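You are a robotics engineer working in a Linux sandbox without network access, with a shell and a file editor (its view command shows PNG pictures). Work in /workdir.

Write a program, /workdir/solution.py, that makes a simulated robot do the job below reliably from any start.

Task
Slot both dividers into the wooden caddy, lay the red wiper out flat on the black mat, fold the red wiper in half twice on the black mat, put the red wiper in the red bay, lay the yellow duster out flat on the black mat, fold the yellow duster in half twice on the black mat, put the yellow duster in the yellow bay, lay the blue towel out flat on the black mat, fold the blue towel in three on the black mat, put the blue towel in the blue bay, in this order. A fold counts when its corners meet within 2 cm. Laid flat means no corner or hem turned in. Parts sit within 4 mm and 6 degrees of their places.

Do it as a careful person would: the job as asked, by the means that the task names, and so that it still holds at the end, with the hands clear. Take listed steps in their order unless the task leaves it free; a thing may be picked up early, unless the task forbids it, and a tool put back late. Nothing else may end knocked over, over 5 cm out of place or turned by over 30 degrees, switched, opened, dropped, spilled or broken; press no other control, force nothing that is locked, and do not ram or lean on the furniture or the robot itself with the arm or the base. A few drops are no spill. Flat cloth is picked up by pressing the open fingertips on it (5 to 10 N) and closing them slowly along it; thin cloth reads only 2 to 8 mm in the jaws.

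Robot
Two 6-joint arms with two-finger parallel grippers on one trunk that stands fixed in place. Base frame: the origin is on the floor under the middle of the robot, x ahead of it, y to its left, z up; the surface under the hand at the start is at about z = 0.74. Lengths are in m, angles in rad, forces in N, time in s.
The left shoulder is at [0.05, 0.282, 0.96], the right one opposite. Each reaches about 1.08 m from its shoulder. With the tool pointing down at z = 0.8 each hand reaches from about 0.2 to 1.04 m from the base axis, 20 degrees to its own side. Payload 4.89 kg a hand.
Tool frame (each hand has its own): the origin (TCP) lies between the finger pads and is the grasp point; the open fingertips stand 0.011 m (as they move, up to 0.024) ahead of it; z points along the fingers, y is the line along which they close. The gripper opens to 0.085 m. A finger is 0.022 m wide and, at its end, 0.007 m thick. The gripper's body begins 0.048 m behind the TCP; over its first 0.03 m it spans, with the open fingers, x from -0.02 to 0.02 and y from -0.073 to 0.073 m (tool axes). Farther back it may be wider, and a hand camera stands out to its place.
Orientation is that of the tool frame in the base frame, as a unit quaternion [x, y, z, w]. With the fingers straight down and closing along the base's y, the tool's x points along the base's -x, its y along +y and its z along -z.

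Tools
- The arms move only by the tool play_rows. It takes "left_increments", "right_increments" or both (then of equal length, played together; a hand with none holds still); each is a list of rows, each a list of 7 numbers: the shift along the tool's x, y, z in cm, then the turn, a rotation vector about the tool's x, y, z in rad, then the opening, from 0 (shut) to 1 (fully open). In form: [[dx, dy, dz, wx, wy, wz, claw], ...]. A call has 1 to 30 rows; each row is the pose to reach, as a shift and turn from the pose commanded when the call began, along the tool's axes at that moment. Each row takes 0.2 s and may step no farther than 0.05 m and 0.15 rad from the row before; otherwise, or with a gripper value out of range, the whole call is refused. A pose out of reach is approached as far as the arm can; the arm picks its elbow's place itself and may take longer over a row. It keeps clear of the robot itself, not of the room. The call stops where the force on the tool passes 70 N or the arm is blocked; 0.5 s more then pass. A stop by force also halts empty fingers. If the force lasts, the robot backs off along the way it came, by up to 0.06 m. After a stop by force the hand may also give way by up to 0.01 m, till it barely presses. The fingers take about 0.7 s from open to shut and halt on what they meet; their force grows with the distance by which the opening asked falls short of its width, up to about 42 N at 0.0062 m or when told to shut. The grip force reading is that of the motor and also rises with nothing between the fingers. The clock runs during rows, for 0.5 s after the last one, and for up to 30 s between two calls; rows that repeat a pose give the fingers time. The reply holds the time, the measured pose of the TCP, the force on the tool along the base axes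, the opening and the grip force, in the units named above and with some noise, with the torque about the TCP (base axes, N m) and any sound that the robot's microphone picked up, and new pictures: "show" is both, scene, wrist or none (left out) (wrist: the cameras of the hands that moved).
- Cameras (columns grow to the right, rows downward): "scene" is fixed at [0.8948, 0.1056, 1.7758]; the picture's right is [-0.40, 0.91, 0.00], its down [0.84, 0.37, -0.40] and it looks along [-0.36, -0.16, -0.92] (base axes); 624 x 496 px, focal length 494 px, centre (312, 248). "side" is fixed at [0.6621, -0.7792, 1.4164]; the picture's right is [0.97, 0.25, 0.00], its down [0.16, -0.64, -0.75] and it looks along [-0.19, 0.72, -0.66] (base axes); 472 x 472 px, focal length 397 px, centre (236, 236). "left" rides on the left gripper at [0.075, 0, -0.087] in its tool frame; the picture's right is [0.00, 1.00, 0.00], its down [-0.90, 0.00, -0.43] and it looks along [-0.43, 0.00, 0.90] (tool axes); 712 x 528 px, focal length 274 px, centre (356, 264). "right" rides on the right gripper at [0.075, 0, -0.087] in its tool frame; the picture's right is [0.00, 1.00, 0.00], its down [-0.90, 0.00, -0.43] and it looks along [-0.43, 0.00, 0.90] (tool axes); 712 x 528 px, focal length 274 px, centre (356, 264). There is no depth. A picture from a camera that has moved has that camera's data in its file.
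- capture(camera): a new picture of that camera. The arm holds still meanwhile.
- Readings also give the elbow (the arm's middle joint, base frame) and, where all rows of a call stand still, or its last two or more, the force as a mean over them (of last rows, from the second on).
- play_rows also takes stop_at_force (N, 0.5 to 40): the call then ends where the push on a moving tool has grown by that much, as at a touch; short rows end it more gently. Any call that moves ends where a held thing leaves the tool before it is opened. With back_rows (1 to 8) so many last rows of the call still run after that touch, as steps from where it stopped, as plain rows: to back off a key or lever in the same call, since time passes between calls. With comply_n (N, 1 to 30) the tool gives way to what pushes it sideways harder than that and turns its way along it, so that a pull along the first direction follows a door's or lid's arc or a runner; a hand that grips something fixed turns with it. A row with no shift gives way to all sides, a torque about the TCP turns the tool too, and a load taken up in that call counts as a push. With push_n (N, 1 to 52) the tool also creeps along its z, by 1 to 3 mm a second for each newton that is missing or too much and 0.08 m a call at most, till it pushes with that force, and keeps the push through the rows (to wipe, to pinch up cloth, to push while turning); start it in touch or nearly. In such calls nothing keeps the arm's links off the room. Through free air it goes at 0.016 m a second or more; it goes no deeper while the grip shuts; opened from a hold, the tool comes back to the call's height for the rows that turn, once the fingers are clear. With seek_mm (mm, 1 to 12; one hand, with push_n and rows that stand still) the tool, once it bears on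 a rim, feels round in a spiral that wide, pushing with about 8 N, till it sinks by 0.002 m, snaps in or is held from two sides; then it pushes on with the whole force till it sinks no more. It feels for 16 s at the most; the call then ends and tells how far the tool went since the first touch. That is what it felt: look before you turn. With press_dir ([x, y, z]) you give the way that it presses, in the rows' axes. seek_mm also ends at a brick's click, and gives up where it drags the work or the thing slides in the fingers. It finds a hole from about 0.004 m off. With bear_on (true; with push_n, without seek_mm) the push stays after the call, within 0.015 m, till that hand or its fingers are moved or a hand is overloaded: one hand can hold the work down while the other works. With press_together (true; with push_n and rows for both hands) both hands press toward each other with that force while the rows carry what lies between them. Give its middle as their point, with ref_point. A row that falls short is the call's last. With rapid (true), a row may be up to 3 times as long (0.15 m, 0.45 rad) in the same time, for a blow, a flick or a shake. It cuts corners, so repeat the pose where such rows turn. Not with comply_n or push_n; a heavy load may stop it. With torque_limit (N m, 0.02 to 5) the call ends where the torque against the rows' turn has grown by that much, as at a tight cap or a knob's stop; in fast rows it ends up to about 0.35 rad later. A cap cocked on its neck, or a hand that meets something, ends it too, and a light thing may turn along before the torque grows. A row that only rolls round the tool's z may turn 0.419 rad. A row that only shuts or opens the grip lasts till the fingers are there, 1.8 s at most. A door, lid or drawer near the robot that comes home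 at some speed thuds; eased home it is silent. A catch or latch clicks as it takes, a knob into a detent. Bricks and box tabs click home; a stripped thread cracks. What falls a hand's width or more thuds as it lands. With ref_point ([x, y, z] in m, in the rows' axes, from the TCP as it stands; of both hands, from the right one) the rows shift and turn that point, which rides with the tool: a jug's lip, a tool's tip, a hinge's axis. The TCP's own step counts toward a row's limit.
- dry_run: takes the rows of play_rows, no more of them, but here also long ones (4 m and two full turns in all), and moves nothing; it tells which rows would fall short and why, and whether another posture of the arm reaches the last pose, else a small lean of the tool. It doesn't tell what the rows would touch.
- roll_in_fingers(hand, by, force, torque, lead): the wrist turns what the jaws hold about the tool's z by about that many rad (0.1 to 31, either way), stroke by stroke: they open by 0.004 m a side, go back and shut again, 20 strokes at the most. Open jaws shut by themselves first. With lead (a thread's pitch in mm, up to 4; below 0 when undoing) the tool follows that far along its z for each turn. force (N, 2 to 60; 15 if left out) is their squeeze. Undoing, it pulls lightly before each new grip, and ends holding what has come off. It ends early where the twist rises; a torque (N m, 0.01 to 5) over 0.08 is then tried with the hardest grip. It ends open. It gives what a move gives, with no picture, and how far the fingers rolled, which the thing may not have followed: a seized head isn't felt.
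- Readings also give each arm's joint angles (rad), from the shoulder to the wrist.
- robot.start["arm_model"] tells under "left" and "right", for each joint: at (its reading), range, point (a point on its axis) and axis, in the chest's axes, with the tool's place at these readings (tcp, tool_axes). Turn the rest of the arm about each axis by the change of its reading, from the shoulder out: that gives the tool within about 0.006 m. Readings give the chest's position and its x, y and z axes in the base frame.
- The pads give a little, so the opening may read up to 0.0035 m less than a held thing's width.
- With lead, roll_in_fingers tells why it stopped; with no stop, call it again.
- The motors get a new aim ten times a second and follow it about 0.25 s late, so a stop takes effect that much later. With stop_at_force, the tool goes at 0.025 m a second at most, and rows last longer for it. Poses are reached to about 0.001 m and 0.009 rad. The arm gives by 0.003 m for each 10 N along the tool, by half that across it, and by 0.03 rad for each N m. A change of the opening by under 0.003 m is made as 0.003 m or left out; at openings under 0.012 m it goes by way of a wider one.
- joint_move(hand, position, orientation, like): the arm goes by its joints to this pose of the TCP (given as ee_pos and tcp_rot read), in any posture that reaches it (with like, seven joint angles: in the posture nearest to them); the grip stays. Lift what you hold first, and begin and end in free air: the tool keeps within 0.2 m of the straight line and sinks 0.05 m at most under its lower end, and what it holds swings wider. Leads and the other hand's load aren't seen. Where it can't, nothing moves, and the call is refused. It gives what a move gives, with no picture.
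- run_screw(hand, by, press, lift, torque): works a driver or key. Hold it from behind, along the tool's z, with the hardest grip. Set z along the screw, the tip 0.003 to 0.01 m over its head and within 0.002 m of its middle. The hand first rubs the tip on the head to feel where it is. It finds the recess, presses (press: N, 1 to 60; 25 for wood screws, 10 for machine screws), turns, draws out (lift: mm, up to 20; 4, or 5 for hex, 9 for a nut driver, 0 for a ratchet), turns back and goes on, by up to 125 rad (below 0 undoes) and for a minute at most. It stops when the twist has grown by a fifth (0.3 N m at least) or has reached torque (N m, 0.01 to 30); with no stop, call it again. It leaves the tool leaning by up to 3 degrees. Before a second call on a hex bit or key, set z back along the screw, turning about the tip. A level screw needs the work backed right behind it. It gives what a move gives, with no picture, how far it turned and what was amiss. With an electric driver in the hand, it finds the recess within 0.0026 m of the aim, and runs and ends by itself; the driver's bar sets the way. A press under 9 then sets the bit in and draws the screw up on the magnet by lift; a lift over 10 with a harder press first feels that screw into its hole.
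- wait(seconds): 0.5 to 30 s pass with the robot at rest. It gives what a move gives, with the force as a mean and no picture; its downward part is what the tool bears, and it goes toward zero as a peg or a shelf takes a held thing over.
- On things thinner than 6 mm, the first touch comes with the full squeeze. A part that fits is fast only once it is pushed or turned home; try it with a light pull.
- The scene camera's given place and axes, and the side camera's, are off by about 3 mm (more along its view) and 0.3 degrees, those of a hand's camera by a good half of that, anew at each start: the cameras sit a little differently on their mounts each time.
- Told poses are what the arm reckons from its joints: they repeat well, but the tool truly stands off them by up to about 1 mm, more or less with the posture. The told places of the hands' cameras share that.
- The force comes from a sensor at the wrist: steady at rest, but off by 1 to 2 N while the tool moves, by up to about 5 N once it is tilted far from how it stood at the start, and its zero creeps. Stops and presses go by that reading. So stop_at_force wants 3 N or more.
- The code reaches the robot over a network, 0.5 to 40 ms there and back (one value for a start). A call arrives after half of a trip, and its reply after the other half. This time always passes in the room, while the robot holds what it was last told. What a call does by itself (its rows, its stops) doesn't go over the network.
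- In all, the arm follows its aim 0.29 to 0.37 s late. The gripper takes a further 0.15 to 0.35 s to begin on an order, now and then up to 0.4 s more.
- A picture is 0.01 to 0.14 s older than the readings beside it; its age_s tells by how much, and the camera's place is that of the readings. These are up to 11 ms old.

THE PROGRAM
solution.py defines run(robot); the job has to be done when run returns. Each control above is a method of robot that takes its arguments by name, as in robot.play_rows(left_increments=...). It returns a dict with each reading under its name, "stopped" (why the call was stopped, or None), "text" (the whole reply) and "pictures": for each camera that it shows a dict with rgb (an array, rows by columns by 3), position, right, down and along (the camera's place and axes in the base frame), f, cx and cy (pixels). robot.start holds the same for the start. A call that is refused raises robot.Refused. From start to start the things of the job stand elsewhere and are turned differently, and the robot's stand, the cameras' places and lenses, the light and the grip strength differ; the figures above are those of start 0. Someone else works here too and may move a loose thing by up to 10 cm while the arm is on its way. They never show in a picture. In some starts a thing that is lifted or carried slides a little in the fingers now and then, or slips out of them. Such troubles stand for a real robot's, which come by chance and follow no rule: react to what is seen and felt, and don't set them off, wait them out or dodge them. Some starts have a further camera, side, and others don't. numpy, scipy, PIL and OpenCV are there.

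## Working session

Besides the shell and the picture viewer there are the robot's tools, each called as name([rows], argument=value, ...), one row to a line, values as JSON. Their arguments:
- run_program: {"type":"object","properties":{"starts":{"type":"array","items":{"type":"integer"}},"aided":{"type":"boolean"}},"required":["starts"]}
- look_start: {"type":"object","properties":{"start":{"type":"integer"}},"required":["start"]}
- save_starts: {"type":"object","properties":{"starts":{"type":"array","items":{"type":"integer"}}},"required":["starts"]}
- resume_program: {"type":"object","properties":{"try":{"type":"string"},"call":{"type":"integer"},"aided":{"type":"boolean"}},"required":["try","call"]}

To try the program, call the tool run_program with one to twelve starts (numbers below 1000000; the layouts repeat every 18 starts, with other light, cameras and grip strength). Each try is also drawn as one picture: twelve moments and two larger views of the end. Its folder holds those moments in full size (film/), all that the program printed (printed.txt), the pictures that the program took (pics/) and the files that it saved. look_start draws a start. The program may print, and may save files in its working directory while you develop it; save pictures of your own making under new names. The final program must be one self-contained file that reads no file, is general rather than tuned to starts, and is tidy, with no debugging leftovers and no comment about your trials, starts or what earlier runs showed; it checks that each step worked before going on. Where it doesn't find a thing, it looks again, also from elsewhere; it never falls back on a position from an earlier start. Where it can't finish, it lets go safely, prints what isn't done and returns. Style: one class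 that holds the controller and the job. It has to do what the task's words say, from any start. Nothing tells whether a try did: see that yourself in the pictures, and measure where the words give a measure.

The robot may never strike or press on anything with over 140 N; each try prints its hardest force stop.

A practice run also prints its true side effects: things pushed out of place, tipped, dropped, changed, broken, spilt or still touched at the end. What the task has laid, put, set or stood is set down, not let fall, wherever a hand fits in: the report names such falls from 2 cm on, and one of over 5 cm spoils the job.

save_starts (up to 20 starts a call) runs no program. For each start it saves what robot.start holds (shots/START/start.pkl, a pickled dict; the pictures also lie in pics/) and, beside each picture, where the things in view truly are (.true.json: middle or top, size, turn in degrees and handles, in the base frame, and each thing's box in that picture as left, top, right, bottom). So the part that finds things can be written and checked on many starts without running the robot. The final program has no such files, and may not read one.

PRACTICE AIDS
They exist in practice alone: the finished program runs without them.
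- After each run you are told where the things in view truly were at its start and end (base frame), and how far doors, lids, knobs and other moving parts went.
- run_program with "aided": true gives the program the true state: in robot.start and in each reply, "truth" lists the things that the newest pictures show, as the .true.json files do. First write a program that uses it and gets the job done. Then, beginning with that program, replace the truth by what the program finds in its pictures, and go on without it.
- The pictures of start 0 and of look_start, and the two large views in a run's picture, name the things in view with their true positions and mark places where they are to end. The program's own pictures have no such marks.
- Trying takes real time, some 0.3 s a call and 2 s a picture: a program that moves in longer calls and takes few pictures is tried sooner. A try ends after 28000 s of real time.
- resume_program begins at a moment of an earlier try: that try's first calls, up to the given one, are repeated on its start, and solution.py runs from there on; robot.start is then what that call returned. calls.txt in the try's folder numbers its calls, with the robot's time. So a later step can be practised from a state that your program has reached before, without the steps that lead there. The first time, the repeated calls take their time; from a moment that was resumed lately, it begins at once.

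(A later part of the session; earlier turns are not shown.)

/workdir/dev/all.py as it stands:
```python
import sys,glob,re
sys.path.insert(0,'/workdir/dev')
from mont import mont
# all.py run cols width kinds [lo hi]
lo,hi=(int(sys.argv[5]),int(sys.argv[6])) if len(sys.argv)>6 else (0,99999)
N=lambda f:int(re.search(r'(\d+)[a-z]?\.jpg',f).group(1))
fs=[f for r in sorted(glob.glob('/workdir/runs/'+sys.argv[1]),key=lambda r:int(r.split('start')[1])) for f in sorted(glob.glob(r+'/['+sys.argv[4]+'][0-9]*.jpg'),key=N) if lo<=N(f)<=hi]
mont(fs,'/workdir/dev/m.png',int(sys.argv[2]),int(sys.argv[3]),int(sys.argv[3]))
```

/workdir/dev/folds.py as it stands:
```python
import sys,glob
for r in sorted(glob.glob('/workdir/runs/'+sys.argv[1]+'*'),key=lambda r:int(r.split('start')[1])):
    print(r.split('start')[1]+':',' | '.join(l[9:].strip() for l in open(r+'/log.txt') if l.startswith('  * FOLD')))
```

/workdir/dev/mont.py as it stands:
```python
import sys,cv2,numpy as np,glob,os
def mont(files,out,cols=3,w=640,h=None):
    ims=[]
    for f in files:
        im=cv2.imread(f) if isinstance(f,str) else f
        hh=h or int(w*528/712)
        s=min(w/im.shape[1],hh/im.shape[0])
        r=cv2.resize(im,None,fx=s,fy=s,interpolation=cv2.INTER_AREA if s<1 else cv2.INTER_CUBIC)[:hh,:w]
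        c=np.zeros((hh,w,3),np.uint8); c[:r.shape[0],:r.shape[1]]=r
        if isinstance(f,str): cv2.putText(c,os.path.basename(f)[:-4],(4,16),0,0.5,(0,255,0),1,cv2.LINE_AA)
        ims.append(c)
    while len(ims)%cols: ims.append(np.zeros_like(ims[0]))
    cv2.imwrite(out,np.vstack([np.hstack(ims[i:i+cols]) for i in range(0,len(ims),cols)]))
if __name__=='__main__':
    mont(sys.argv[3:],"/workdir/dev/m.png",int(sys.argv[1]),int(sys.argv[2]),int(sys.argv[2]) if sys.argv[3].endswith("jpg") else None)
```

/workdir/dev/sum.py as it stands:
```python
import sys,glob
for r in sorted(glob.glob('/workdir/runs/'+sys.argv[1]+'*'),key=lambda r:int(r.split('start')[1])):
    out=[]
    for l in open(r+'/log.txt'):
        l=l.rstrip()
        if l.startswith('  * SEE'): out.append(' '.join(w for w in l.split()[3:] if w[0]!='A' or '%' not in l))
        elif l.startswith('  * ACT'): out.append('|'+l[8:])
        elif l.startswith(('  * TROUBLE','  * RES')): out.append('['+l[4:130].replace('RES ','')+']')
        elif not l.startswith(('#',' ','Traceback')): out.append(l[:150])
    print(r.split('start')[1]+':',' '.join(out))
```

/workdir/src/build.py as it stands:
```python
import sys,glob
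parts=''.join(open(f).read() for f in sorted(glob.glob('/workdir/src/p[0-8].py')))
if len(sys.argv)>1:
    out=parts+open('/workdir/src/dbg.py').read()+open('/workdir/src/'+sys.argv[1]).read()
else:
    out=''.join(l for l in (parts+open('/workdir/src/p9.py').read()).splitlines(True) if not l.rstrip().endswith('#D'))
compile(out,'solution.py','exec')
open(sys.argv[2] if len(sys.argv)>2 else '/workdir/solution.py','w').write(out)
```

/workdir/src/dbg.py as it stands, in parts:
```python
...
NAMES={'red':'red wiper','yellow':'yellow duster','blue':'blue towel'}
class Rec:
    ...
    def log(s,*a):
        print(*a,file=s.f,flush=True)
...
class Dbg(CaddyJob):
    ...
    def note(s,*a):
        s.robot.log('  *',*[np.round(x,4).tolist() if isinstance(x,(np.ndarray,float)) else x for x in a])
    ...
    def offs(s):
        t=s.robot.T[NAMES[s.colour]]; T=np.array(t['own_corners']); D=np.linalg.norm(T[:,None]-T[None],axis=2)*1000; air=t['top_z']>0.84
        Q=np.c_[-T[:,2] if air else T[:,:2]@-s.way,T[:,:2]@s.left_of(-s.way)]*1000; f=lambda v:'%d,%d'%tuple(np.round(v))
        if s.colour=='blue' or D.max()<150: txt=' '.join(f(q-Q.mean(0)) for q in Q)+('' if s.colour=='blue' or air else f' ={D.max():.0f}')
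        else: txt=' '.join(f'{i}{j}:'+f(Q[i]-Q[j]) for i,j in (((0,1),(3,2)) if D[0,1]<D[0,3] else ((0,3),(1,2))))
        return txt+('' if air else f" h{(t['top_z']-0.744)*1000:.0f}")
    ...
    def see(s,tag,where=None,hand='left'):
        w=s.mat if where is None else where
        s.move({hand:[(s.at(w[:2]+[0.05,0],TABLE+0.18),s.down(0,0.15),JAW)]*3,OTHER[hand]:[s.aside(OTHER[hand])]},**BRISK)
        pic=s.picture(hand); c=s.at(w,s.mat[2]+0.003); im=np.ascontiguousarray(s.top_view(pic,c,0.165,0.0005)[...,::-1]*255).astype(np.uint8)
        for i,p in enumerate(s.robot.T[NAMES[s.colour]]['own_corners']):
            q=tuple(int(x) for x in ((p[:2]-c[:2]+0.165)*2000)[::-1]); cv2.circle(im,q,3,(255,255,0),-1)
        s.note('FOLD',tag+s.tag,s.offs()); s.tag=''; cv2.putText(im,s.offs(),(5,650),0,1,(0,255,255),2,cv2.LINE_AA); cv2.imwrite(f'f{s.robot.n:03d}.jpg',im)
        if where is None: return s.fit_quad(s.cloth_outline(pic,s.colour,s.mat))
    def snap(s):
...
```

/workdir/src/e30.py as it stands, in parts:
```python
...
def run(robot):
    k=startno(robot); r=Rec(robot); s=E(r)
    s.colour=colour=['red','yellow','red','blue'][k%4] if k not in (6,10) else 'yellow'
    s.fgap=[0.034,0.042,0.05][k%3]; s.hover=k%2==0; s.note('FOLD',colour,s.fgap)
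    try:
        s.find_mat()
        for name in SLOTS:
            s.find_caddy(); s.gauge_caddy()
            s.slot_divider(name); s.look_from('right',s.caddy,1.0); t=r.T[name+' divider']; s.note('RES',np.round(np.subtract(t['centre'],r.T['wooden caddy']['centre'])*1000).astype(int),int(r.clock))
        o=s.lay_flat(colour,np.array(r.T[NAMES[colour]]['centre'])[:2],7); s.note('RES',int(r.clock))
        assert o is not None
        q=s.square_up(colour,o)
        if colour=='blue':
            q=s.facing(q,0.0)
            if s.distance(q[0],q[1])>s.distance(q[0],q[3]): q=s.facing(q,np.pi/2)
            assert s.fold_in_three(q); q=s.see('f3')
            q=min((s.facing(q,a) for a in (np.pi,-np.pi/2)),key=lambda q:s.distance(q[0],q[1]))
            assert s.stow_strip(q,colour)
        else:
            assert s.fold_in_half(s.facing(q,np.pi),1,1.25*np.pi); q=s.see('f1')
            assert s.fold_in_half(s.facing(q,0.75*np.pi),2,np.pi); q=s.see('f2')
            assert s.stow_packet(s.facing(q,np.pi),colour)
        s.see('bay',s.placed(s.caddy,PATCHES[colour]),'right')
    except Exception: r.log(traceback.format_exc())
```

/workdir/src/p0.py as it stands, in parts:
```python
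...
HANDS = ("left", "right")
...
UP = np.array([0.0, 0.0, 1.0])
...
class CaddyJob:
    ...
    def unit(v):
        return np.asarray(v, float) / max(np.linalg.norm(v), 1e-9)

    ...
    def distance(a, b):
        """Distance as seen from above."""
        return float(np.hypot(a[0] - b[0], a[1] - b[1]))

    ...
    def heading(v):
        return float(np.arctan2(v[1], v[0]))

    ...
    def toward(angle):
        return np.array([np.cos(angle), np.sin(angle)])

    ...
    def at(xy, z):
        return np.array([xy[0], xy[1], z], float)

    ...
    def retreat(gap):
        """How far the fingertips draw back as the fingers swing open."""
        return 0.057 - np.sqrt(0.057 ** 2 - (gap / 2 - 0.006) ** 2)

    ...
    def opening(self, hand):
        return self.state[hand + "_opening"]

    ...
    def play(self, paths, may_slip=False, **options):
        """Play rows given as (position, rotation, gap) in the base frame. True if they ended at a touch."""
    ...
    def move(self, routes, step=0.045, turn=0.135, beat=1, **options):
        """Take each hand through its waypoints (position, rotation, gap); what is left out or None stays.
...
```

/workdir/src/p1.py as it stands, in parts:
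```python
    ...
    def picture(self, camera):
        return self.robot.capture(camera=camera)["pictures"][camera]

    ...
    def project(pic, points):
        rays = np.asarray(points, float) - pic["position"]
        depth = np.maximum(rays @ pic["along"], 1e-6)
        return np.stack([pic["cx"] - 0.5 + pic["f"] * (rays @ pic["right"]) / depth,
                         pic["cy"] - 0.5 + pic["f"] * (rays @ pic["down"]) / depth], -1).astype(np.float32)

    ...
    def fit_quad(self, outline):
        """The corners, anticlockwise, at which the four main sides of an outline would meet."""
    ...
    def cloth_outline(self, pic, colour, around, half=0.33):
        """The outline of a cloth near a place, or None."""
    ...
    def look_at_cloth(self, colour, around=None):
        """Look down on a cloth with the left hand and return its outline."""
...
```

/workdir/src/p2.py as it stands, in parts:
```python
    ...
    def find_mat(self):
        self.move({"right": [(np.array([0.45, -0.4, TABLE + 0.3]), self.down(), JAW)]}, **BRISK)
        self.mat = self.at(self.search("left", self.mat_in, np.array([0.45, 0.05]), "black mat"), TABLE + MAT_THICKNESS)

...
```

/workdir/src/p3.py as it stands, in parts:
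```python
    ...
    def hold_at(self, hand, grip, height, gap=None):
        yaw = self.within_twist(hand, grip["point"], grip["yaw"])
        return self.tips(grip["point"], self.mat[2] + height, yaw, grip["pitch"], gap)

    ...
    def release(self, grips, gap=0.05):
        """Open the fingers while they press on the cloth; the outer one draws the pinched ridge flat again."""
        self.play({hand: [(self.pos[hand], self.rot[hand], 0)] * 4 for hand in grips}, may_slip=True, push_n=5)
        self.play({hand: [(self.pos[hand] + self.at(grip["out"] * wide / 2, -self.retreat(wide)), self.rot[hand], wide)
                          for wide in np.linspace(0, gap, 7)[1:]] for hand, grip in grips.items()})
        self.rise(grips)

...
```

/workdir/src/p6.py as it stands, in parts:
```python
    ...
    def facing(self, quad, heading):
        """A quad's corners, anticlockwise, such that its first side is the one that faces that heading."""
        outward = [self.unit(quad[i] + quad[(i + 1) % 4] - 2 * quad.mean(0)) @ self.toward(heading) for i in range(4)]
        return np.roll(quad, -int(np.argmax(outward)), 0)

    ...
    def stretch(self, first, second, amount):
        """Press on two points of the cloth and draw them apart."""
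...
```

```bash
cd /workdir && cat >> src/dbg.py <<'E'
def resumed(robot,E):
    r=Rec(robot); s=E(r); s.picture('left'); s.picture('scene'); s.mat=np.array(r.T['black mat']['top']); s.caddy=np.r_[r.T['wooden caddy']['centre'][:2],0]
    s.colour=min((c for c in NAMES if NAMES[c] in r.T),key=lambda c:s.distance(r.T[NAMES[c]]['centre'],s.mat)); return r,s
def shot(s,tag,*cams):
    for cam in cams:
        pic=s.picture(cam); im=pic['rgb'][...,::-1].copy()
        if cam in HANDS: im=im[40:440,156:556].copy()
        else:
            u,v=s.project(pic,np.array(s.robot.T[NAMES[s.colour]]['centre'])); im=cv2.resize(cv2.getRectSubPix(im,(160,160),(float(u),float(v))),(400,400),interpolation=cv2.INTER_CUBIC)
        cv2.putText(im,tag+s.tag+' '+s.offs(),(3,390),0,0.5,(0,255,0),1,cv2.LINE_AA); cv2.imwrite(f'f{s.robot.n:03d}.jpg',im)
    s.note('FOLD',tag+s.tag,s.offs()); s.tag=''
Dbg.shot=shot
E
cat > src/e31.py <<'E'
class E(Dbg):
    def tpinch(s,grips,layers=1,force=6):
        s.move({h:[s.hold_at(h,g,z-s.retreat(g['gap'])*np.cos(g['pitch']),g['gap']) for z in (0.07,0.015,0.002+0.0012*layers)] for h,g in grips.items()})
        h=next(iter(grips))
        s.play({h:[(s.pos[h]+s.at(g['give'],0)*f,s.rot[h],g['gap']*(1-f)) for f in (0,0,0,0,1,1)] for h,g in grips.items()},push_n=force,press_dir=s.rot[h].inv().apply(-UP).tolist())
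        s.move({h:[s.pos[h]+UP*0.02] for h in grips},may_slip=True)
        s.tag+=' o'+'/'.join(f'{s.opening(h)*1000:.1f}' for h in grips)
    def arc(s,grips,high):
        for part in ((30,50,70,90),(110,130,150,165,180)):
            routes={}
            for h,g in grips.items():
                a=g['point']+g['give']; b=g['end']
                routes[h]=[s.hold_at(h,dict(g,point=(a+b)/2+(a-b)/2*np.cos(f),pitch=min(g['pitch']+0.8*f,g['p1'])),0.006+high*np.sin(f)) for f in np.radians(part)]
            s.move(routes,step=0.03); s.shot('arc',*(('side',) if part[0]<90 else grips))
        s.move({h:[(None,None,g['gap'])]+[s.pos[h]+s.at(s.toward(g['yaw'])*0.045,0),s.pos[h]+s.at(s.toward(g['yaw'])*0.05,0.1)] for h,g in grips.items()},step=0.02)
def run(robot):
    r,s=resumed(robot,E)
    try:
        q=s.facing(s.fit_quad(s.look_at_cloth(s.colour)),np.pi); s.way=-s.unit(q[2:].mean(0)-q[:2].mean(0))
        V={'yellow':[(0.028,0.018,0.04,-0.45,1.1,0.025),(0.022,0.018,0.03,-0.45,1.1,0.025)],'red':[(0.028,0.002,0.04,0,0.9,0.012),(0.012,0.004,0.036,0,0.9,0.012)]}[s.colour]
        grips={}
        for h,i,(side,hem,gap,p0,p1,short) in zip(HANDS,(0,1),V):
            inw=s.unit(q[1-i]-q[i]); w=s.unit(q[3-i]-q[i]); give=inw*gap/2*(side>0.015)
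            grips[h]=dict(point=q[i]+inw*side+w*hem,give=give,gap=gap,pitch=p0,p1=p1,yaw=s.heading(w),end=q[3-i]+inw*side+give-w*short)
        s.tpinch(grips); s.shot('pinch',*HANDS); s.arc(grips,0.095); q=s.facing(s.see('f1'),0)
        s.stretch(*(q[i]+s.unit(q[1-i]-q[i])*0.035+s.unit(q[3-i]-q[i])*0.02 for i in (0,1)),0.03); s.see('str')
    except Exception: r.log(traceback.format_exc())
E
python3 src/build.py e31.py
```

```text
(no output)
```

resume_program(try="030_start5", call=127, aided=true)

```text
start 5: the program ran to its end; ended at 200 s after 5 calls; force stops 0; side effects: none; picture: runs/031_start5/film.png
truly, at the start (base frame, m): long divider middle [0.761, -0.22, 0.772], turned -88.0 degrees; short divider middle [0.721, -0.221, 0.772], turned -88.0 degrees; red wiper middle [0.653, 0.142, 0.754], its own corners [[0.596, 0.221, 0.741], [0.612, 0.161, 0.741], [0.692, 0.138, 0.763], [0.605, 0.202, 0.748]], 25% lying open; black mat top [0.412, 0.125, 0.744], turned -90.0 degrees; red bay top [0.372, -0.155, 0.746], turned -90.0 degrees; yellow duster middle [0.87, 0.131, 0.754], its own corners [[0.867, 0.245, 0.743], [0.844, 0.157, 0.74], [0.877, -0.004, 0.741], [0.867, 0.17, 0.76]], 21% lying open; yellow bay top [0.562, -0.155, 0.746], turned -90.0 degrees; blue towel middle [0.619, 0.416, 0.759], its own corners [[0.63, 0.484, 0.744], [0.669, 0.4, 0.741], [0.603, 0.33, 0.741], [0.506, 0.376, 0.741]], 27% lying open; blue bay top [0.467, -0.31, 0.746], turned -90.0 degrees; divider rest middle [0.741, -0.221, 0.752], turned -88.0 degrees; wooden caddy middle [0.467, -0.225, 0.762], turned -90.0 degrees; red scrap tray middle [0.627, 0.565, 0.756], turned -90.0 degrees
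truly, at the end (base frame, m): long divider middle [0.468, -0.241, 0.77], turned -180.0 degrees; short divider middle [0.467, -0.155, 0.77], turned -90.0 degrees; red wiper middle [0.652, 0.142, 0.754], its own corners [[0.596, 0.221, 0.741], [0.612, 0.161, 0.741], [0.692, 0.138, 0.764], [0.605, 0.204, 0.747]], 25% lying open; black mat top [0.412, 0.125, 0.744], turned -90.0 degrees; red bay top [0.372, -0.156, 0.746], turned -90.0 degrees; yellow duster middle [0.42, 0.134, 0.745], its own corners [[0.553, 0.019, 0.745], [0.304, 0.0, 0.747], [0.287, 0.243, 0.748], [0.539, 0.265, 0.745]], 95% lying open; yellow bay top [0.562, -0.156, 0.746], turned -90.0 degrees; blue towel middle [0.619, 0.416, 0.759], its own corners [[0.63, 0.484, 0.744], [0.669, 0.4, 0.741], [0.603, 0.33, 0.741], [0.506, 0.376, 0.741]], 27% lying open; blue bay top [0.467, -0.311, 0.746], turned -90.0 degrees; wooden caddy middle [0.467, -0.225, 0.762], turned -90.0 degrees
```

resume_program(try="030_start8", call=182, aided=true)

```text
start 8: the program ran to its end; ended at 287 s after 12 calls; force stops 0; side effects: wp wiper is still touched; picture: runs/032_start8/film.png
truly, at the start (base frame, m): long divider middle [0.869, -0.218, 0.772], turned -72.0 degrees; short divider middle [0.831, -0.231, 0.772], turned -72.0 degrees; red wiper middle [0.775, 0.136, 0.758], its own corners [[0.716, 0.223, 0.758], [0.71, 0.139, 0.742], [0.831, 0.101, 0.741], [0.793, 0.208, 0.741]], 24% lying open; black mat top [0.512, 0.125, 0.744], turned -90.0 degrees; red bay top [0.472, -0.155, 0.746], turned -90.0 degrees; yellow duster middle [0.973, 0.147, 0.753], its own corners [[0.956, 0.261, 0.741], [0.949, 0.17, 0.74], [0.94, 0.021, 0.741], [0.976, 0.175, 0.763]], 23% lying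 open; yellow bay top [0.662, -0.155, 0.746], turned -90.0 degrees; blue towel middle [0.685, 0.417, 0.757], its own corners [[0.704, 0.509, 0.741], [0.726, 0.397, 0.741], [0.666, 0.329, 0.741], [0.572, 0.373, 0.741]], 26% lying open; blue bay top [0.567, -0.31, 0.746], turned -90.0 degrees; long stitching lock middle [0.722, -0.59, 0.748], turned -90.0 degrees; short stitching lock middle [0.722, -0.54, 0.748], turned -96.0 degrees; medium stitching lock middle [0.722, -0.64, 0.748], turned -84.0 degrees; red scrap tray middle [0.727, 0.565, 0.756], turned -90.0 degrees
truly, at the end (base frame, m): long divider middle [0.567, -0.241, 0.77], turned 0.0 degrees; short divider middle [0.567, -0.155, 0.77], turned 90.0 degrees; red wiper middle [0.575, 0.155, 0.756], its own corners [[0.608, 0.224, 0.798], [0.664, 0.253, 0.754], [0.623, 0.011, 0.748], [0.519, 0.05, 0.747]], 50% lying open; black mat top [0.512, 0.125, 0.744], turned -90.0 degrees; red bay top [0.472, -0.155, 0.746], turned -90.0 degrees; yellow duster middle [0.973, 0.147, 0.753], its own corners [[0.956, 0.261, 0.741], [0.949, 0.17, 0.74], [0.94, 0.021, 0.741], [0.976, 0.175, 0.763]], 23% lying open; yellow bay top [0.662, -0.155, 0.746], turned -90.0 degrees; blue towel middle [0.685, 0.417, 0.757], its own corners [[0.704, 0.509, 0.741], [0.726, 0.397, 0.741], [0.666, 0.329, 0.741], [0.572, 0.373, 0.741]], 26% lying open; blue bay top [0.567, -0.31, 0.746], turned -90.0 degrees; wooden caddy middle [0.567, -0.225, 0.762], turned -90.0 degrees; divider rest middle [0.849, -0.224, 0.752], turned -72.0 degrees; red scrap tray middle [0.727, 0.565, 0.756], turned -90.0 degrees
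```

```bash
cd /workdir; ls -d runs/03[1-9]*; ls -l --time-style=full-iso runs/03[1-9]*/log.txt runs/03[1-9]*/solution.py; for n in 031 032; do python3 dev/folds.py $n; python3 dev/sum.py $n; done; python3 dev/all.py '03[12]*' 4 380 f
```

```text
runs/031_start5
runs/032_start8
-rw-r--r-- 1 agent agent  1396 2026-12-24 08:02:53.486006919 +0000 runs/031_start5/log.txt
-rw-r--r-- 1 agent agent 71061 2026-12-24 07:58:36.357567304 +0000 runs/031_start5/solution.py
-rw-r--r-- 1 agent agent  1935 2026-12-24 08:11:33.385983571 +0000 runs/032_start8/log.txt
-rw-r--r-- 1 agent agent 71061 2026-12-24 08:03:46.808551002 +0000 runs/032_start8/solution.py
5: 
5: 95% RuntimeError: a pose is out of reach 
8: pinch o2.9/0.0 03:3,216 12:4,241 h29 | arc 01:-91,-27 32:1,82
8: 95% RuntimeError: a pose is out of reach 
```

```bash
cd /workdir && grep -h TXT runs/03[12]*/log.txt | cut -c1-520; grep '^#' runs/032*/log.txt | cut -c1-220 | tail -8
```

```text
#5 199.9  | L [0.308,0.2171,0.8548] F[0.8,-1.6,-0.6] o40.3 | R [0.3089,0.0258,0.8389] F[0.0,0.6,0.4] o30.0 TXT left hand out of reach, approached as far as the arm can: row 8 (row 8: the arm would meet the robot's body; short by 0.019 m and 0.035 rad)
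#12 287.3  | L [0.6386,0.2245,0.8211] F[1.4,0.5,0.8] o2.9 | R [0.6264,0.0314,0.8308] F[-0.1,-1.2,2.0] o0.0 TXT right hand out of reach, approached as far as the arm can: row 6 (row 6: joint 3 at its end (1 is at the shoulder); short by 0.015 m and 0.0 rad)
#5 278.4  | L [0.3932,0.2365,0.7687] F[0.5,-0.2,1.0] o40.5 | R [0.4042,0.0184,0.7689] F[0.4,-0.7,0.3] o36.1
#6 281.7 {'push_n': 6, 'press_dir': [1.2246467991473532e-16, 0.0, 1.0000000000000002]} | L [0.395,0.2163,0.7699] F[1.0,-0.3,5.9] o2.9 | R [0.405,0.0195,0.7694] F[-0.6,1.6,7.5] o0.0
#7 282.5  | L [0.3946,0.2165,0.7864] F[0.0,-0.1,-0.4] o2.9 | R [0.4048,0.0187,0.7861] F[0.2,-0.8,0.4] o0.0
#8 282.5 capture{'camera': 'left'}
#9 282.5 capture{'camera': 'right'}
#10 285.4  | L [0.5336,0.2211,0.8684] F[0.6,0.4,0.0] o2.9 | R [0.5393,0.027,0.8677] F[0.6,-0.9,1.1] o0.0
#11 285.4 capture{'camera': 'side'}
#12 287.3  | L [0.6386,0.2245,0.8211] F[1.4,0.5,0.8] o2.9 | R [0.6264,0.0314,0.8308] F[-0.1,-1.2,2.0] o0.0 TXT right hand out of reach, approached as far as the arm can: row 6 (row 6: joint 3 at its end (1 is at the shou
```

View /workdir/dev/m.png

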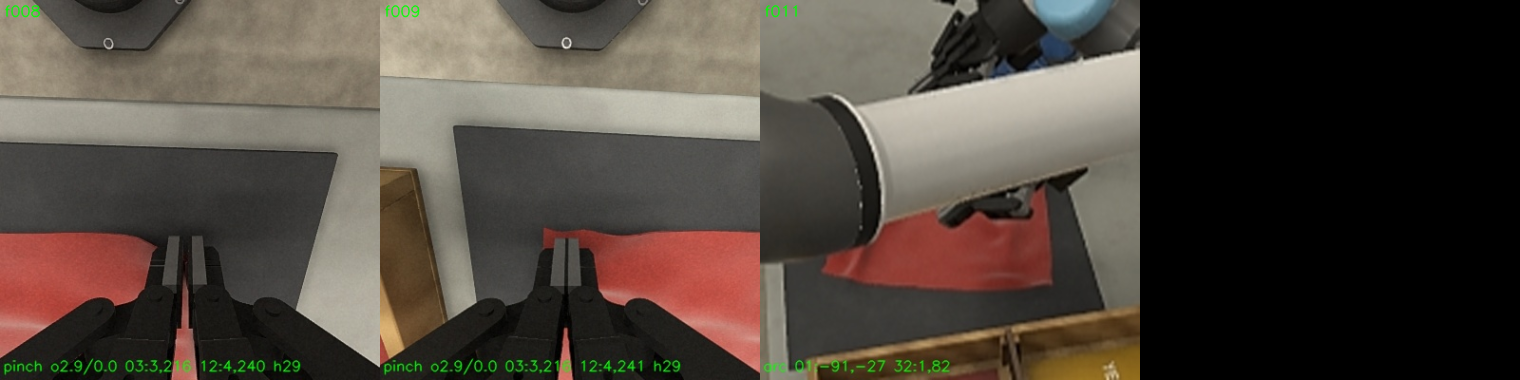

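```bash
cd /workdir
sed -i "s/V={'yellow'.*/V={'yellow':[(0.028,0.016,0.04,0,1.1,0.018),(0.022,0.004,0.03,0,1.0,0.012)],'red':[(0.028,0.0,0.04,0,0.5,0.004),(0.028,0.006,0.04,0,0.5,0.004)]}[s.colour]/" src/e31.py; python3 src/build.py e31.py
```

```text
(no output)
```

resume_program(try="030_start8", call=182, aided=true)

```text
start 8: the program ran to its end; ended at 304 s after 22 calls; force stops 0; side effects: none; picture: runs/033_start8/film.png
truly, at the start (base frame, m): long divider middle [0.869, -0.218, 0.772], turned -72.0 degrees; short divider middle [0.831, -0.231, 0.772], turned -72.0 degrees; red wiper middle [0.775, 0.136, 0.758], its own corners [[0.716, 0.223, 0.758], [0.71, 0.139, 0.742], [0.831, 0.101, 0.741], [0.793, 0.208, 0.741]], 24% lying open; black mat top [0.512, 0.125, 0.744], turned -90.0 degrees; red bay top [0.472, -0.155, 0.746], turned -90.0 degrees; yellow duster middle [0.973, 0.147, 0.753], its own corners [[0.956, 0.261, 0.741], [0.949, 0.17, 0.74], [0.94, 0.021, 0.741], [0.976, 0.175, 0.763]], 23% lying open; yellow bay top [0.662, -0.155, 0.746], turned -90.0 degrees; blue towel middle [0.685, 0.417, 0.757], its own corners [[0.704, 0.509, 0.741], [0.726, 0.397, 0.741], [0.666, 0.329, 0.741], [0.572, 0.373, 0.741]], 26% lying open; blue bay top [0.567, -0.31, 0.746], turned -90.0 degrees; long stitching lock middle [0.722, -0.59, 0.748], turned -90.0 degrees; short stitching lock middle [0.722, -0.54, 0.748], turned -96.0 degrees; medium stitching lock middle [0.722, -0.64, 0.748], turned -84.0 degrees; red scrap tray middle [0.727, 0.565, 0.756], turned -90.0 degrees
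truly, at the end (base frame, m): long divider middle [0.567, -0.241, 0.77], turned 0.0 degrees; short divider middle [0.567, -0.155, 0.77], turned 90.0 degrees; red wiper middle [0.627, 0.145, 0.748], its own corners [[0.706, 0.265, 0.754], [0.64, 0.272, 0.75], [0.661, 0.021, 0.746], [0.66, 0.044, 0.753]], 53% lying open; black mat top [0.512, 0.125, 0.744], turned -90.0 degrees; red bay top [0.472, -0.155, 0.746], turned -90.0 degrees; yellow duster middle [0.973, 0.147, 0.753], its own corners [[0.956, 0.261, 0.741], [0.949, 0.17, 0.74], [0.94, 0.021, 0.741], [0.976, 0.175, 0.763]], 23% lying open; yellow bay top [0.662, -0.155, 0.746], turned -90.0 degrees; blue towel middle [0.685, 0.417, 0.757], its own corners [[0.704, 0.509, 0.741], [0.726, 0.397, 0.741], [0.666, 0.329, 0.741], [0.572, 0.373, 0.741]], 26% lying open; blue bay top [0.567, -0.31, 0.746], turned -90.0 degrees; wooden caddy middle [0.567, -0.225, 0.762], turned -90.0 degrees; divider rest middle [0.849, -0.224, 0.752], turned -72.0 degrees; short stitching lock middle [0.722, -0.54, 0.748], turned -96.0 degrees
```

resume_program(try="030_start5", call=127, aided=true)

```text
start 5: the program ran to its end; ended at 212 s after 15 calls; force stops 0; side effects: none; picture: runs/034_start5/film.png
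truly, at the start (base frame, m): long divider middle [0.761, -0.22, 0.772], turned -88.0 degrees; short divider middle [0.721, -0.221, 0.772], turned -88.0 degrees; red wiper middle [0.653, 0.142, 0.754], its own corners [[0.596, 0.221, 0.741], [0.612, 0.161, 0.741], [0.692, 0.138, 0.763], [0.605, 0.202, 0.748]], 25% lying open; black mat top [0.412, 0.125, 0.744], turned -90.0 degrees; red bay top [0.372, -0.155, 0.746], turned -90.0 degrees; yellow duster middle [0.87, 0.131, 0.754], its own corners [[0.867, 0.245, 0.743], [0.844, 0.157, 0.74], [0.877, -0.004, 0.741], [0.867, 0.17, 0.76]], 21% lying open; yellow bay top [0.562, -0.155, 0.746], turned -90.0 degrees; blue towel middle [0.619, 0.416, 0.759], its own corners [[0.63, 0.484, 0.744], [0.669, 0.4, 0.741], [0.603, 0.33, 0.741], [0.506, 0.376, 0.741]], 27% lying open; blue bay top [0.467, -0.31, 0.746], turned -90.0 degrees; divider rest middle [0.741, -0.221, 0.752], turned -88.0 degrees; wooden caddy middle [0.467, -0.225, 0.762], turned -90.0 degrees; red scrap tray middle [0.627, 0.565, 0.756], turned -90.0 degrees
truly, at the end (base frame, m): long divider middle [0.468, -0.241, 0.77], turned -180.0 degrees; short divider middle [0.467, -0.155, 0.77], turned -90.0 degrees; red wiper middle [0.652, 0.142, 0.754], its own corners [[0.596, 0.221, 0.741], [0.612, 0.161, 0.741], [0.692, 0.138, 0.763], [0.605, 0.204, 0.747]], 25% lying open; black mat top [0.412, 0.125, 0.744], turned -90.0 degrees; red bay top [0.372, -0.156, 0.746], turned -90.0 degrees; yellow duster middle [0.511, 0.132, 0.75], its own corners [[0.553, 0.014, 0.745], [0.523, 0.023, 0.748], [0.521, 0.224, 0.758], [0.553, 0.255, 0.745]], 39% lying open; yellow bay top [0.562, -0.156, 0.746], turned -90.0 degrees; blue towel middle [0.619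, 0.416, 0.759], its own corners [[0.63, 0.484, 0.744], [0.669, 0.4, 0.741], [0.603, 0.33, 0.741], [0.506, 0.376, 0.741]], 27% lying open; blue bay top [0.467, -0.311, 0.746], turned -90.0 degrees; divider rest middle [0.741, -0.221, 0.752], turned -88.0 degrees; wooden caddy middle [0.467, -0.225, 0.762], turned -90.0 degrees; red scrap tray middle [0.627, 0.565, 0.756], turned -90.0 degrees
```

```bash
cd /workdir; for n in 033 034; do python3 dev/folds.py $n; python3 dev/sum.py $n; done; python3 dev/all.py '03[34]*' 4 380 f
```

```text
8: pinch o2.0/2.9 03:-8,167 12:0,242 h33 | arc 01:-85,-36 32:-97,38 | arc 01:-3,-35 32:-13,39 h31 | f1 01:47,-18 32:0,29 h30 | str 01:66,-10 32:0,23 h21
8: 95%
5: pinch o2.3/2.1 01:249,-27 32:241,53 h34 | arc 01:105,-28 32:123,48 | arc 01:23,-26 32:25,46 h32
5: 95% RuntimeError: a pose is out of reach 
```

View /workdir/dev/m.png

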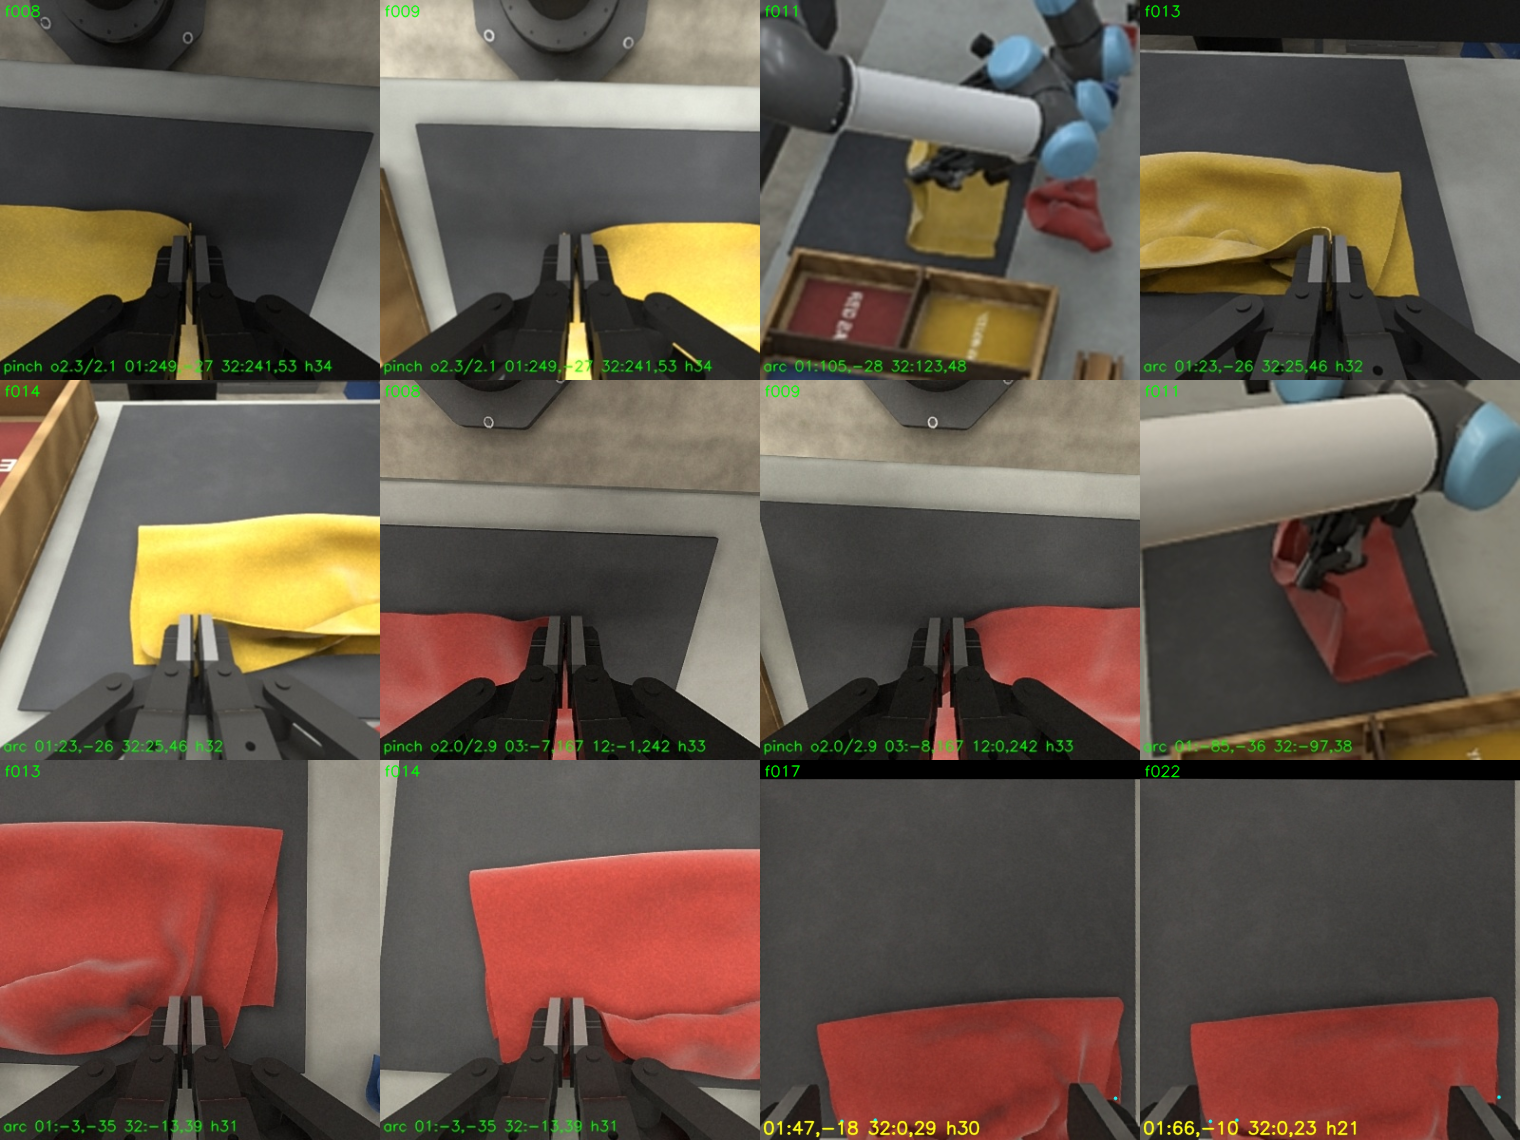

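```bash
cd /workdir && python3 - <<'E'
s=open('src/dbg.py').read()
s=s.replace("w=s.mat if where is None else where\n","s.picture('scene'); w=np.array(s.robot.T[NAMES[s.colour]]['centre']) if where is None else where\n").replace("s.cloth_outline(pic,s.colour,s.mat))","s.cloth_outline(pic,s.colour,w))")
open('src/dbg.py','w').write(s)
E
cat > src/e32.py <<'E'
class E(Dbg):
    def tpinch(s,grips,layers=1,force=6):
        s.move({h:[s.hold_at(h,g,z-s.retreat(g['gap'])*np.cos(g['pitch']),g['gap']) for z in (0.07,0.015,0.002+0.0012*layers)] for h,g in grips.items()})
        s.play({h:[(s.pos[h]+s.at(g['give'],0)*f,s.rot[h],g['gap']*(1-f)) for f in (0,0,0,0,1,1)] for h,g in grips.items()},push_n=force)
        s.move({h:[s.pos[h]+UP*0.02] for h in grips},may_slip=True)
        s.tag+=' o'+'/'.join(f'{s.opening(h)*1000:.1f}' for h in grips)
    def arc(s,grips,high):
        for part in ((30,50,70,90),(110,130,150),(165,180)):
            routes={}
            for h,g in grips.items():
                a=g['point']+g['give']; b=g['end']
                routes[h]=[s.hold_at(h,dict(g,point=(a+b)/2+(a-b)/2*np.cos(f)+g['out']*0.005*min(f,1),pitch=g['p1']*np.interp(f,[0,1.5,2.6,3.1],[0,1,1,0])),0.007+high*np.sin(f)) for f in np.radians(part)]
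            s.move(routes,step=0.03); s.shot('arc',*grips)
        s.release(grips)
def run(robot):
    r,s=resumed(robot,E)
    try:
        o=s.look_at_cloth(s.colour); q=s.facing(s.fit_quad(o),np.pi); s.way=-s.unit(q[2:].mean(0)-q[:2].mean(0))
        V={'yellow':[(0.028,-0.003,0.04,0.5),(0.022,0.0,0.03,0.5)],'red':[(0.028,0.0,0.04,0),(0.028,-0.004,0.04,0)]}[s.colour]
        grips={}
        for h,i,(side,hem,gap,p1) in zip(HANDS,(0,1),V):
            inw=s.unit(q[1-i]-q[i]); w=s.unit(q[3-i]-q[i]); give=inw*gap/2; p=o[np.linalg.norm(o-q[i]-inw*side,axis=1).argmin()]
            grips[h]=dict(point=p+w*hem,give=give,gap=gap,pitch=0,p1=p1,yaw=s.heading(w),end=q[3-i]+inw*side+give,out=-inw)
        s.tpinch(grips); s.arc(grips,0.11); q=s.facing(s.see('f1'),0)
        s.stretch(*(q[i]+s.unit(q[1-i]-q[i])*0.035+s.unit(q[3-i]-q[i])*0.025 for i in (0,1)),0.03); s.see('str')
    except Exception: r.log(traceback.format_exc())
E
python3 src/build.py e32.py; cat > dev/last.sh <<'E'
cd /workdir; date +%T; R=$(ls runs | grep '^[0-9]' | cut -c1-3 | sort -u | tail -$1); for n in $R; do echo $n $(python3 dev/folds.py $n) $(python3 dev/sum.py $n); done
python3 - "$2" "$3" $R <<'P'
import sys,glob
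sys.path.insert(0,'/workdir/dev')
from mont import mont
mont([f for n in sys.argv[3:] for f in sorted(glob.glob(f'/workdir/runs/{n}*/f[0-9]*.jpg'))],'/workdir/dev/m.png',int(sys.argv[1]),int(sys.argv[2]),int(sys.argv[2]))
P
E
```

```text
(no output)
```

resume_program(try="030_start8", call=182, aided=true)

```text
start 8: the program ran to its end; ended at 306 s after 28 calls; force stops 0; side effects: none; picture: runs/035_start8/film.png
truly, at the start (base frame, m): long divider middle [0.869, -0.218, 0.772], turned -72.0 degrees; short divider middle [0.831, -0.231, 0.772], turned -72.0 degrees; red wiper middle [0.775, 0.136, 0.758], its own corners [[0.716, 0.223, 0.758], [0.71, 0.139, 0.742], [0.831, 0.101, 0.741], [0.793, 0.208, 0.741]], 24% lying open; black mat top [0.512, 0.125, 0.744], turned -90.0 degrees; red bay top [0.472, -0.155, 0.746], turned -90.0 degrees; yellow duster middle [0.973, 0.147, 0.753], its own corners [[0.956, 0.261, 0.741], [0.949, 0.17, 0.74], [0.94, 0.021, 0.741], [0.976, 0.175, 0.763]], 23% lying open; yellow bay top [0.662, -0.155, 0.746], turned -90.0 degrees; blue towel middle [0.685, 0.417, 0.757], its own corners [[0.704, 0.509, 0.741], [0.726, 0.397, 0.741], [0.666, 0.329, 0.741], [0.572, 0.373, 0.741]], 26% lying open; blue bay top [0.567, -0.31, 0.746], turned -90.0 degrees; long stitching lock middle [0.722, -0.59, 0.748], turned -90.0 degrees; short stitching lock middle [0.722, -0.54, 0.748], turned -96.0 degrees; medium stitching lock middle [0.722, -0.64, 0.748], turned -84.0 degrees; red scrap tray middle [0.727, 0.565, 0.756], turned -90.0 degrees
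truly, at the end (base frame, m): long divider middle [0.567, -0.241, 0.77], turned 0.0 degrees; short divider middle [0.567, -0.155, 0.77], turned 90.0 degrees; red wiper middle [0.632, 0.159, 0.746], its own corners [[0.719, 0.275, 0.746], [0.642, 0.29, 0.748], [0.658, 0.038, 0.745], [0.73, 0.044, 0.752]], 61% lying open; black mat top [0.512, 0.125, 0.744], turned -90.0 degrees; red bay top [0.472, -0.155, 0.746], turned -90.0 degrees; yellow duster middle [0.973, 0.147, 0.753], its own corners [[0.956, 0.261, 0.741], [0.949, 0.17, 0.74], [0.94, 0.021, 0.741], [0.976, 0.175, 0.763]], 23% lying open; yellow bay top [0.662, -0.155, 0.746], turned -90.0 degrees; blue towel middle [0.685, 0.417, 0.757], its own corners [[0.704, 0.509, 0.741], [0.726, 0.397, 0.741], [0.666, 0.329, 0.741], [0.572, 0.373, 0.741]], 26% lying open; blue bay top [0.567, -0.31, 0.746], turned -90.0 degrees; wooden caddy middle [0.567, -0.225, 0.762], turned -90.0 degrees; divider rest middle [0.849, -0.224, 0.752], turned -72.0 degrees; short stitching lock middle [0.722, -0.54, 0.748], turned -96.0 degrees; red scrap tray middle [0.727, 0.565, 0.756], turned -90.0 degrees
```

resume_program(try="030_start5", call=127, aided=true)

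```text
start 5: the program ran to its end; ended at 203 s after 6 calls; force stops 1, the hardest at 70 N; side effects: wp duster is still touched; picture: runs/036_start5/film.png
truly, at the start (base frame, m): long divider middle [0.761, -0.22, 0.772], turned -88.0 degrees; short divider middle [0.721, -0.221, 0.772], turned -88.0 degrees; red wiper middle [0.653, 0.142, 0.754], its own corners [[0.596, 0.221, 0.741], [0.612, 0.161, 0.741], [0.692, 0.138, 0.763], [0.605, 0.202, 0.748]], 25% lying open; black mat top [0.412, 0.125, 0.744], turned -90.0 degrees; red bay top [0.372, -0.155, 0.746], turned -90.0 degrees; yellow duster middle [0.87, 0.131, 0.754], its own corners [[0.867, 0.245, 0.743], [0.844, 0.157, 0.74], [0.877, -0.004, 0.741], [0.867, 0.17, 0.76]], 21% lying open; yellow bay top [0.562, -0.155, 0.746], turned -90.0 degrees; blue towel middle [0.619, 0.416, 0.759], its own corners [[0.63, 0.484, 0.744], [0.669, 0.4, 0.741], [0.603, 0.33, 0.741], [0.506, 0.376, 0.741]], 27% lying open; blue bay top [0.467, -0.31, 0.746], turned -90.0 degrees; divider rest middle [0.741, -0.221, 0.752], turned -88.0 degrees; wooden caddy middle [0.467, -0.225, 0.762], turned -90.0 degrees; red scrap tray middle [0.627, 0.565, 0.756], turned -90.0 degrees
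truly, at the end (base frame, m): long divider middle [0.468, -0.241, 0.77], turned -180.0 degrees; short divider middle [0.467, -0.155, 0.77], turned -90.0 degrees; red wiper middle [0.652, 0.142, 0.754], its own corners [[0.596, 0.221, 0.741], [0.612, 0.161, 0.741], [0.692, 0.138, 0.764], [0.605, 0.204, 0.747]], 25% lying open; black mat top [0.412, 0.125, 0.744], turned -90.0 degrees; red bay top [0.372, -0.156, 0.746], turned -90.0 degrees; yellow duster middle [0.42, 0.133, 0.746], its own corners [[0.553, 0.018, 0.745], [0.302, 0.029, 0.744], [0.291, 0.204, 0.744], [0.533, 0.267, 0.745]], 90% lying open; yellow bay top [0.562, -0.156, 0.746], turned -90.0 degrees; blue towel middle [0.619, 0.416, 0.759], its own corners [[0.63, 0.484, 0.744], [0.669, 0.4, 0.741], [0.603, 0.33, 0.741], [0.506, 0.376, 0.741]], 27% lying open; blue bay top [0.467, -0.311, 0.746], turned -90.0 degrees; wooden caddy middle [0.467, -0.225, 0.762], turned -90.0 degrees
```

```bash
sh /workdir/dev/last.sh 2 4 350
```

```text
08:17:36
035 8: arc o2.0/1.1 01:-93,-34 32:-109,30 | arc 01:-13,-36 32:-12,31 h74 | arc 01:0,-29 32:2,30 h31 | f1 01:3,-20 32:73,13 h23 | str 01:76,-18 32:72,3 h10 8: 95%
036 5: 5: 95% RuntimeError: stopped in row 6 (left hand): the force on the tool passed its limit at 70 N (the readings are from after the stop); the commanded pose
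```

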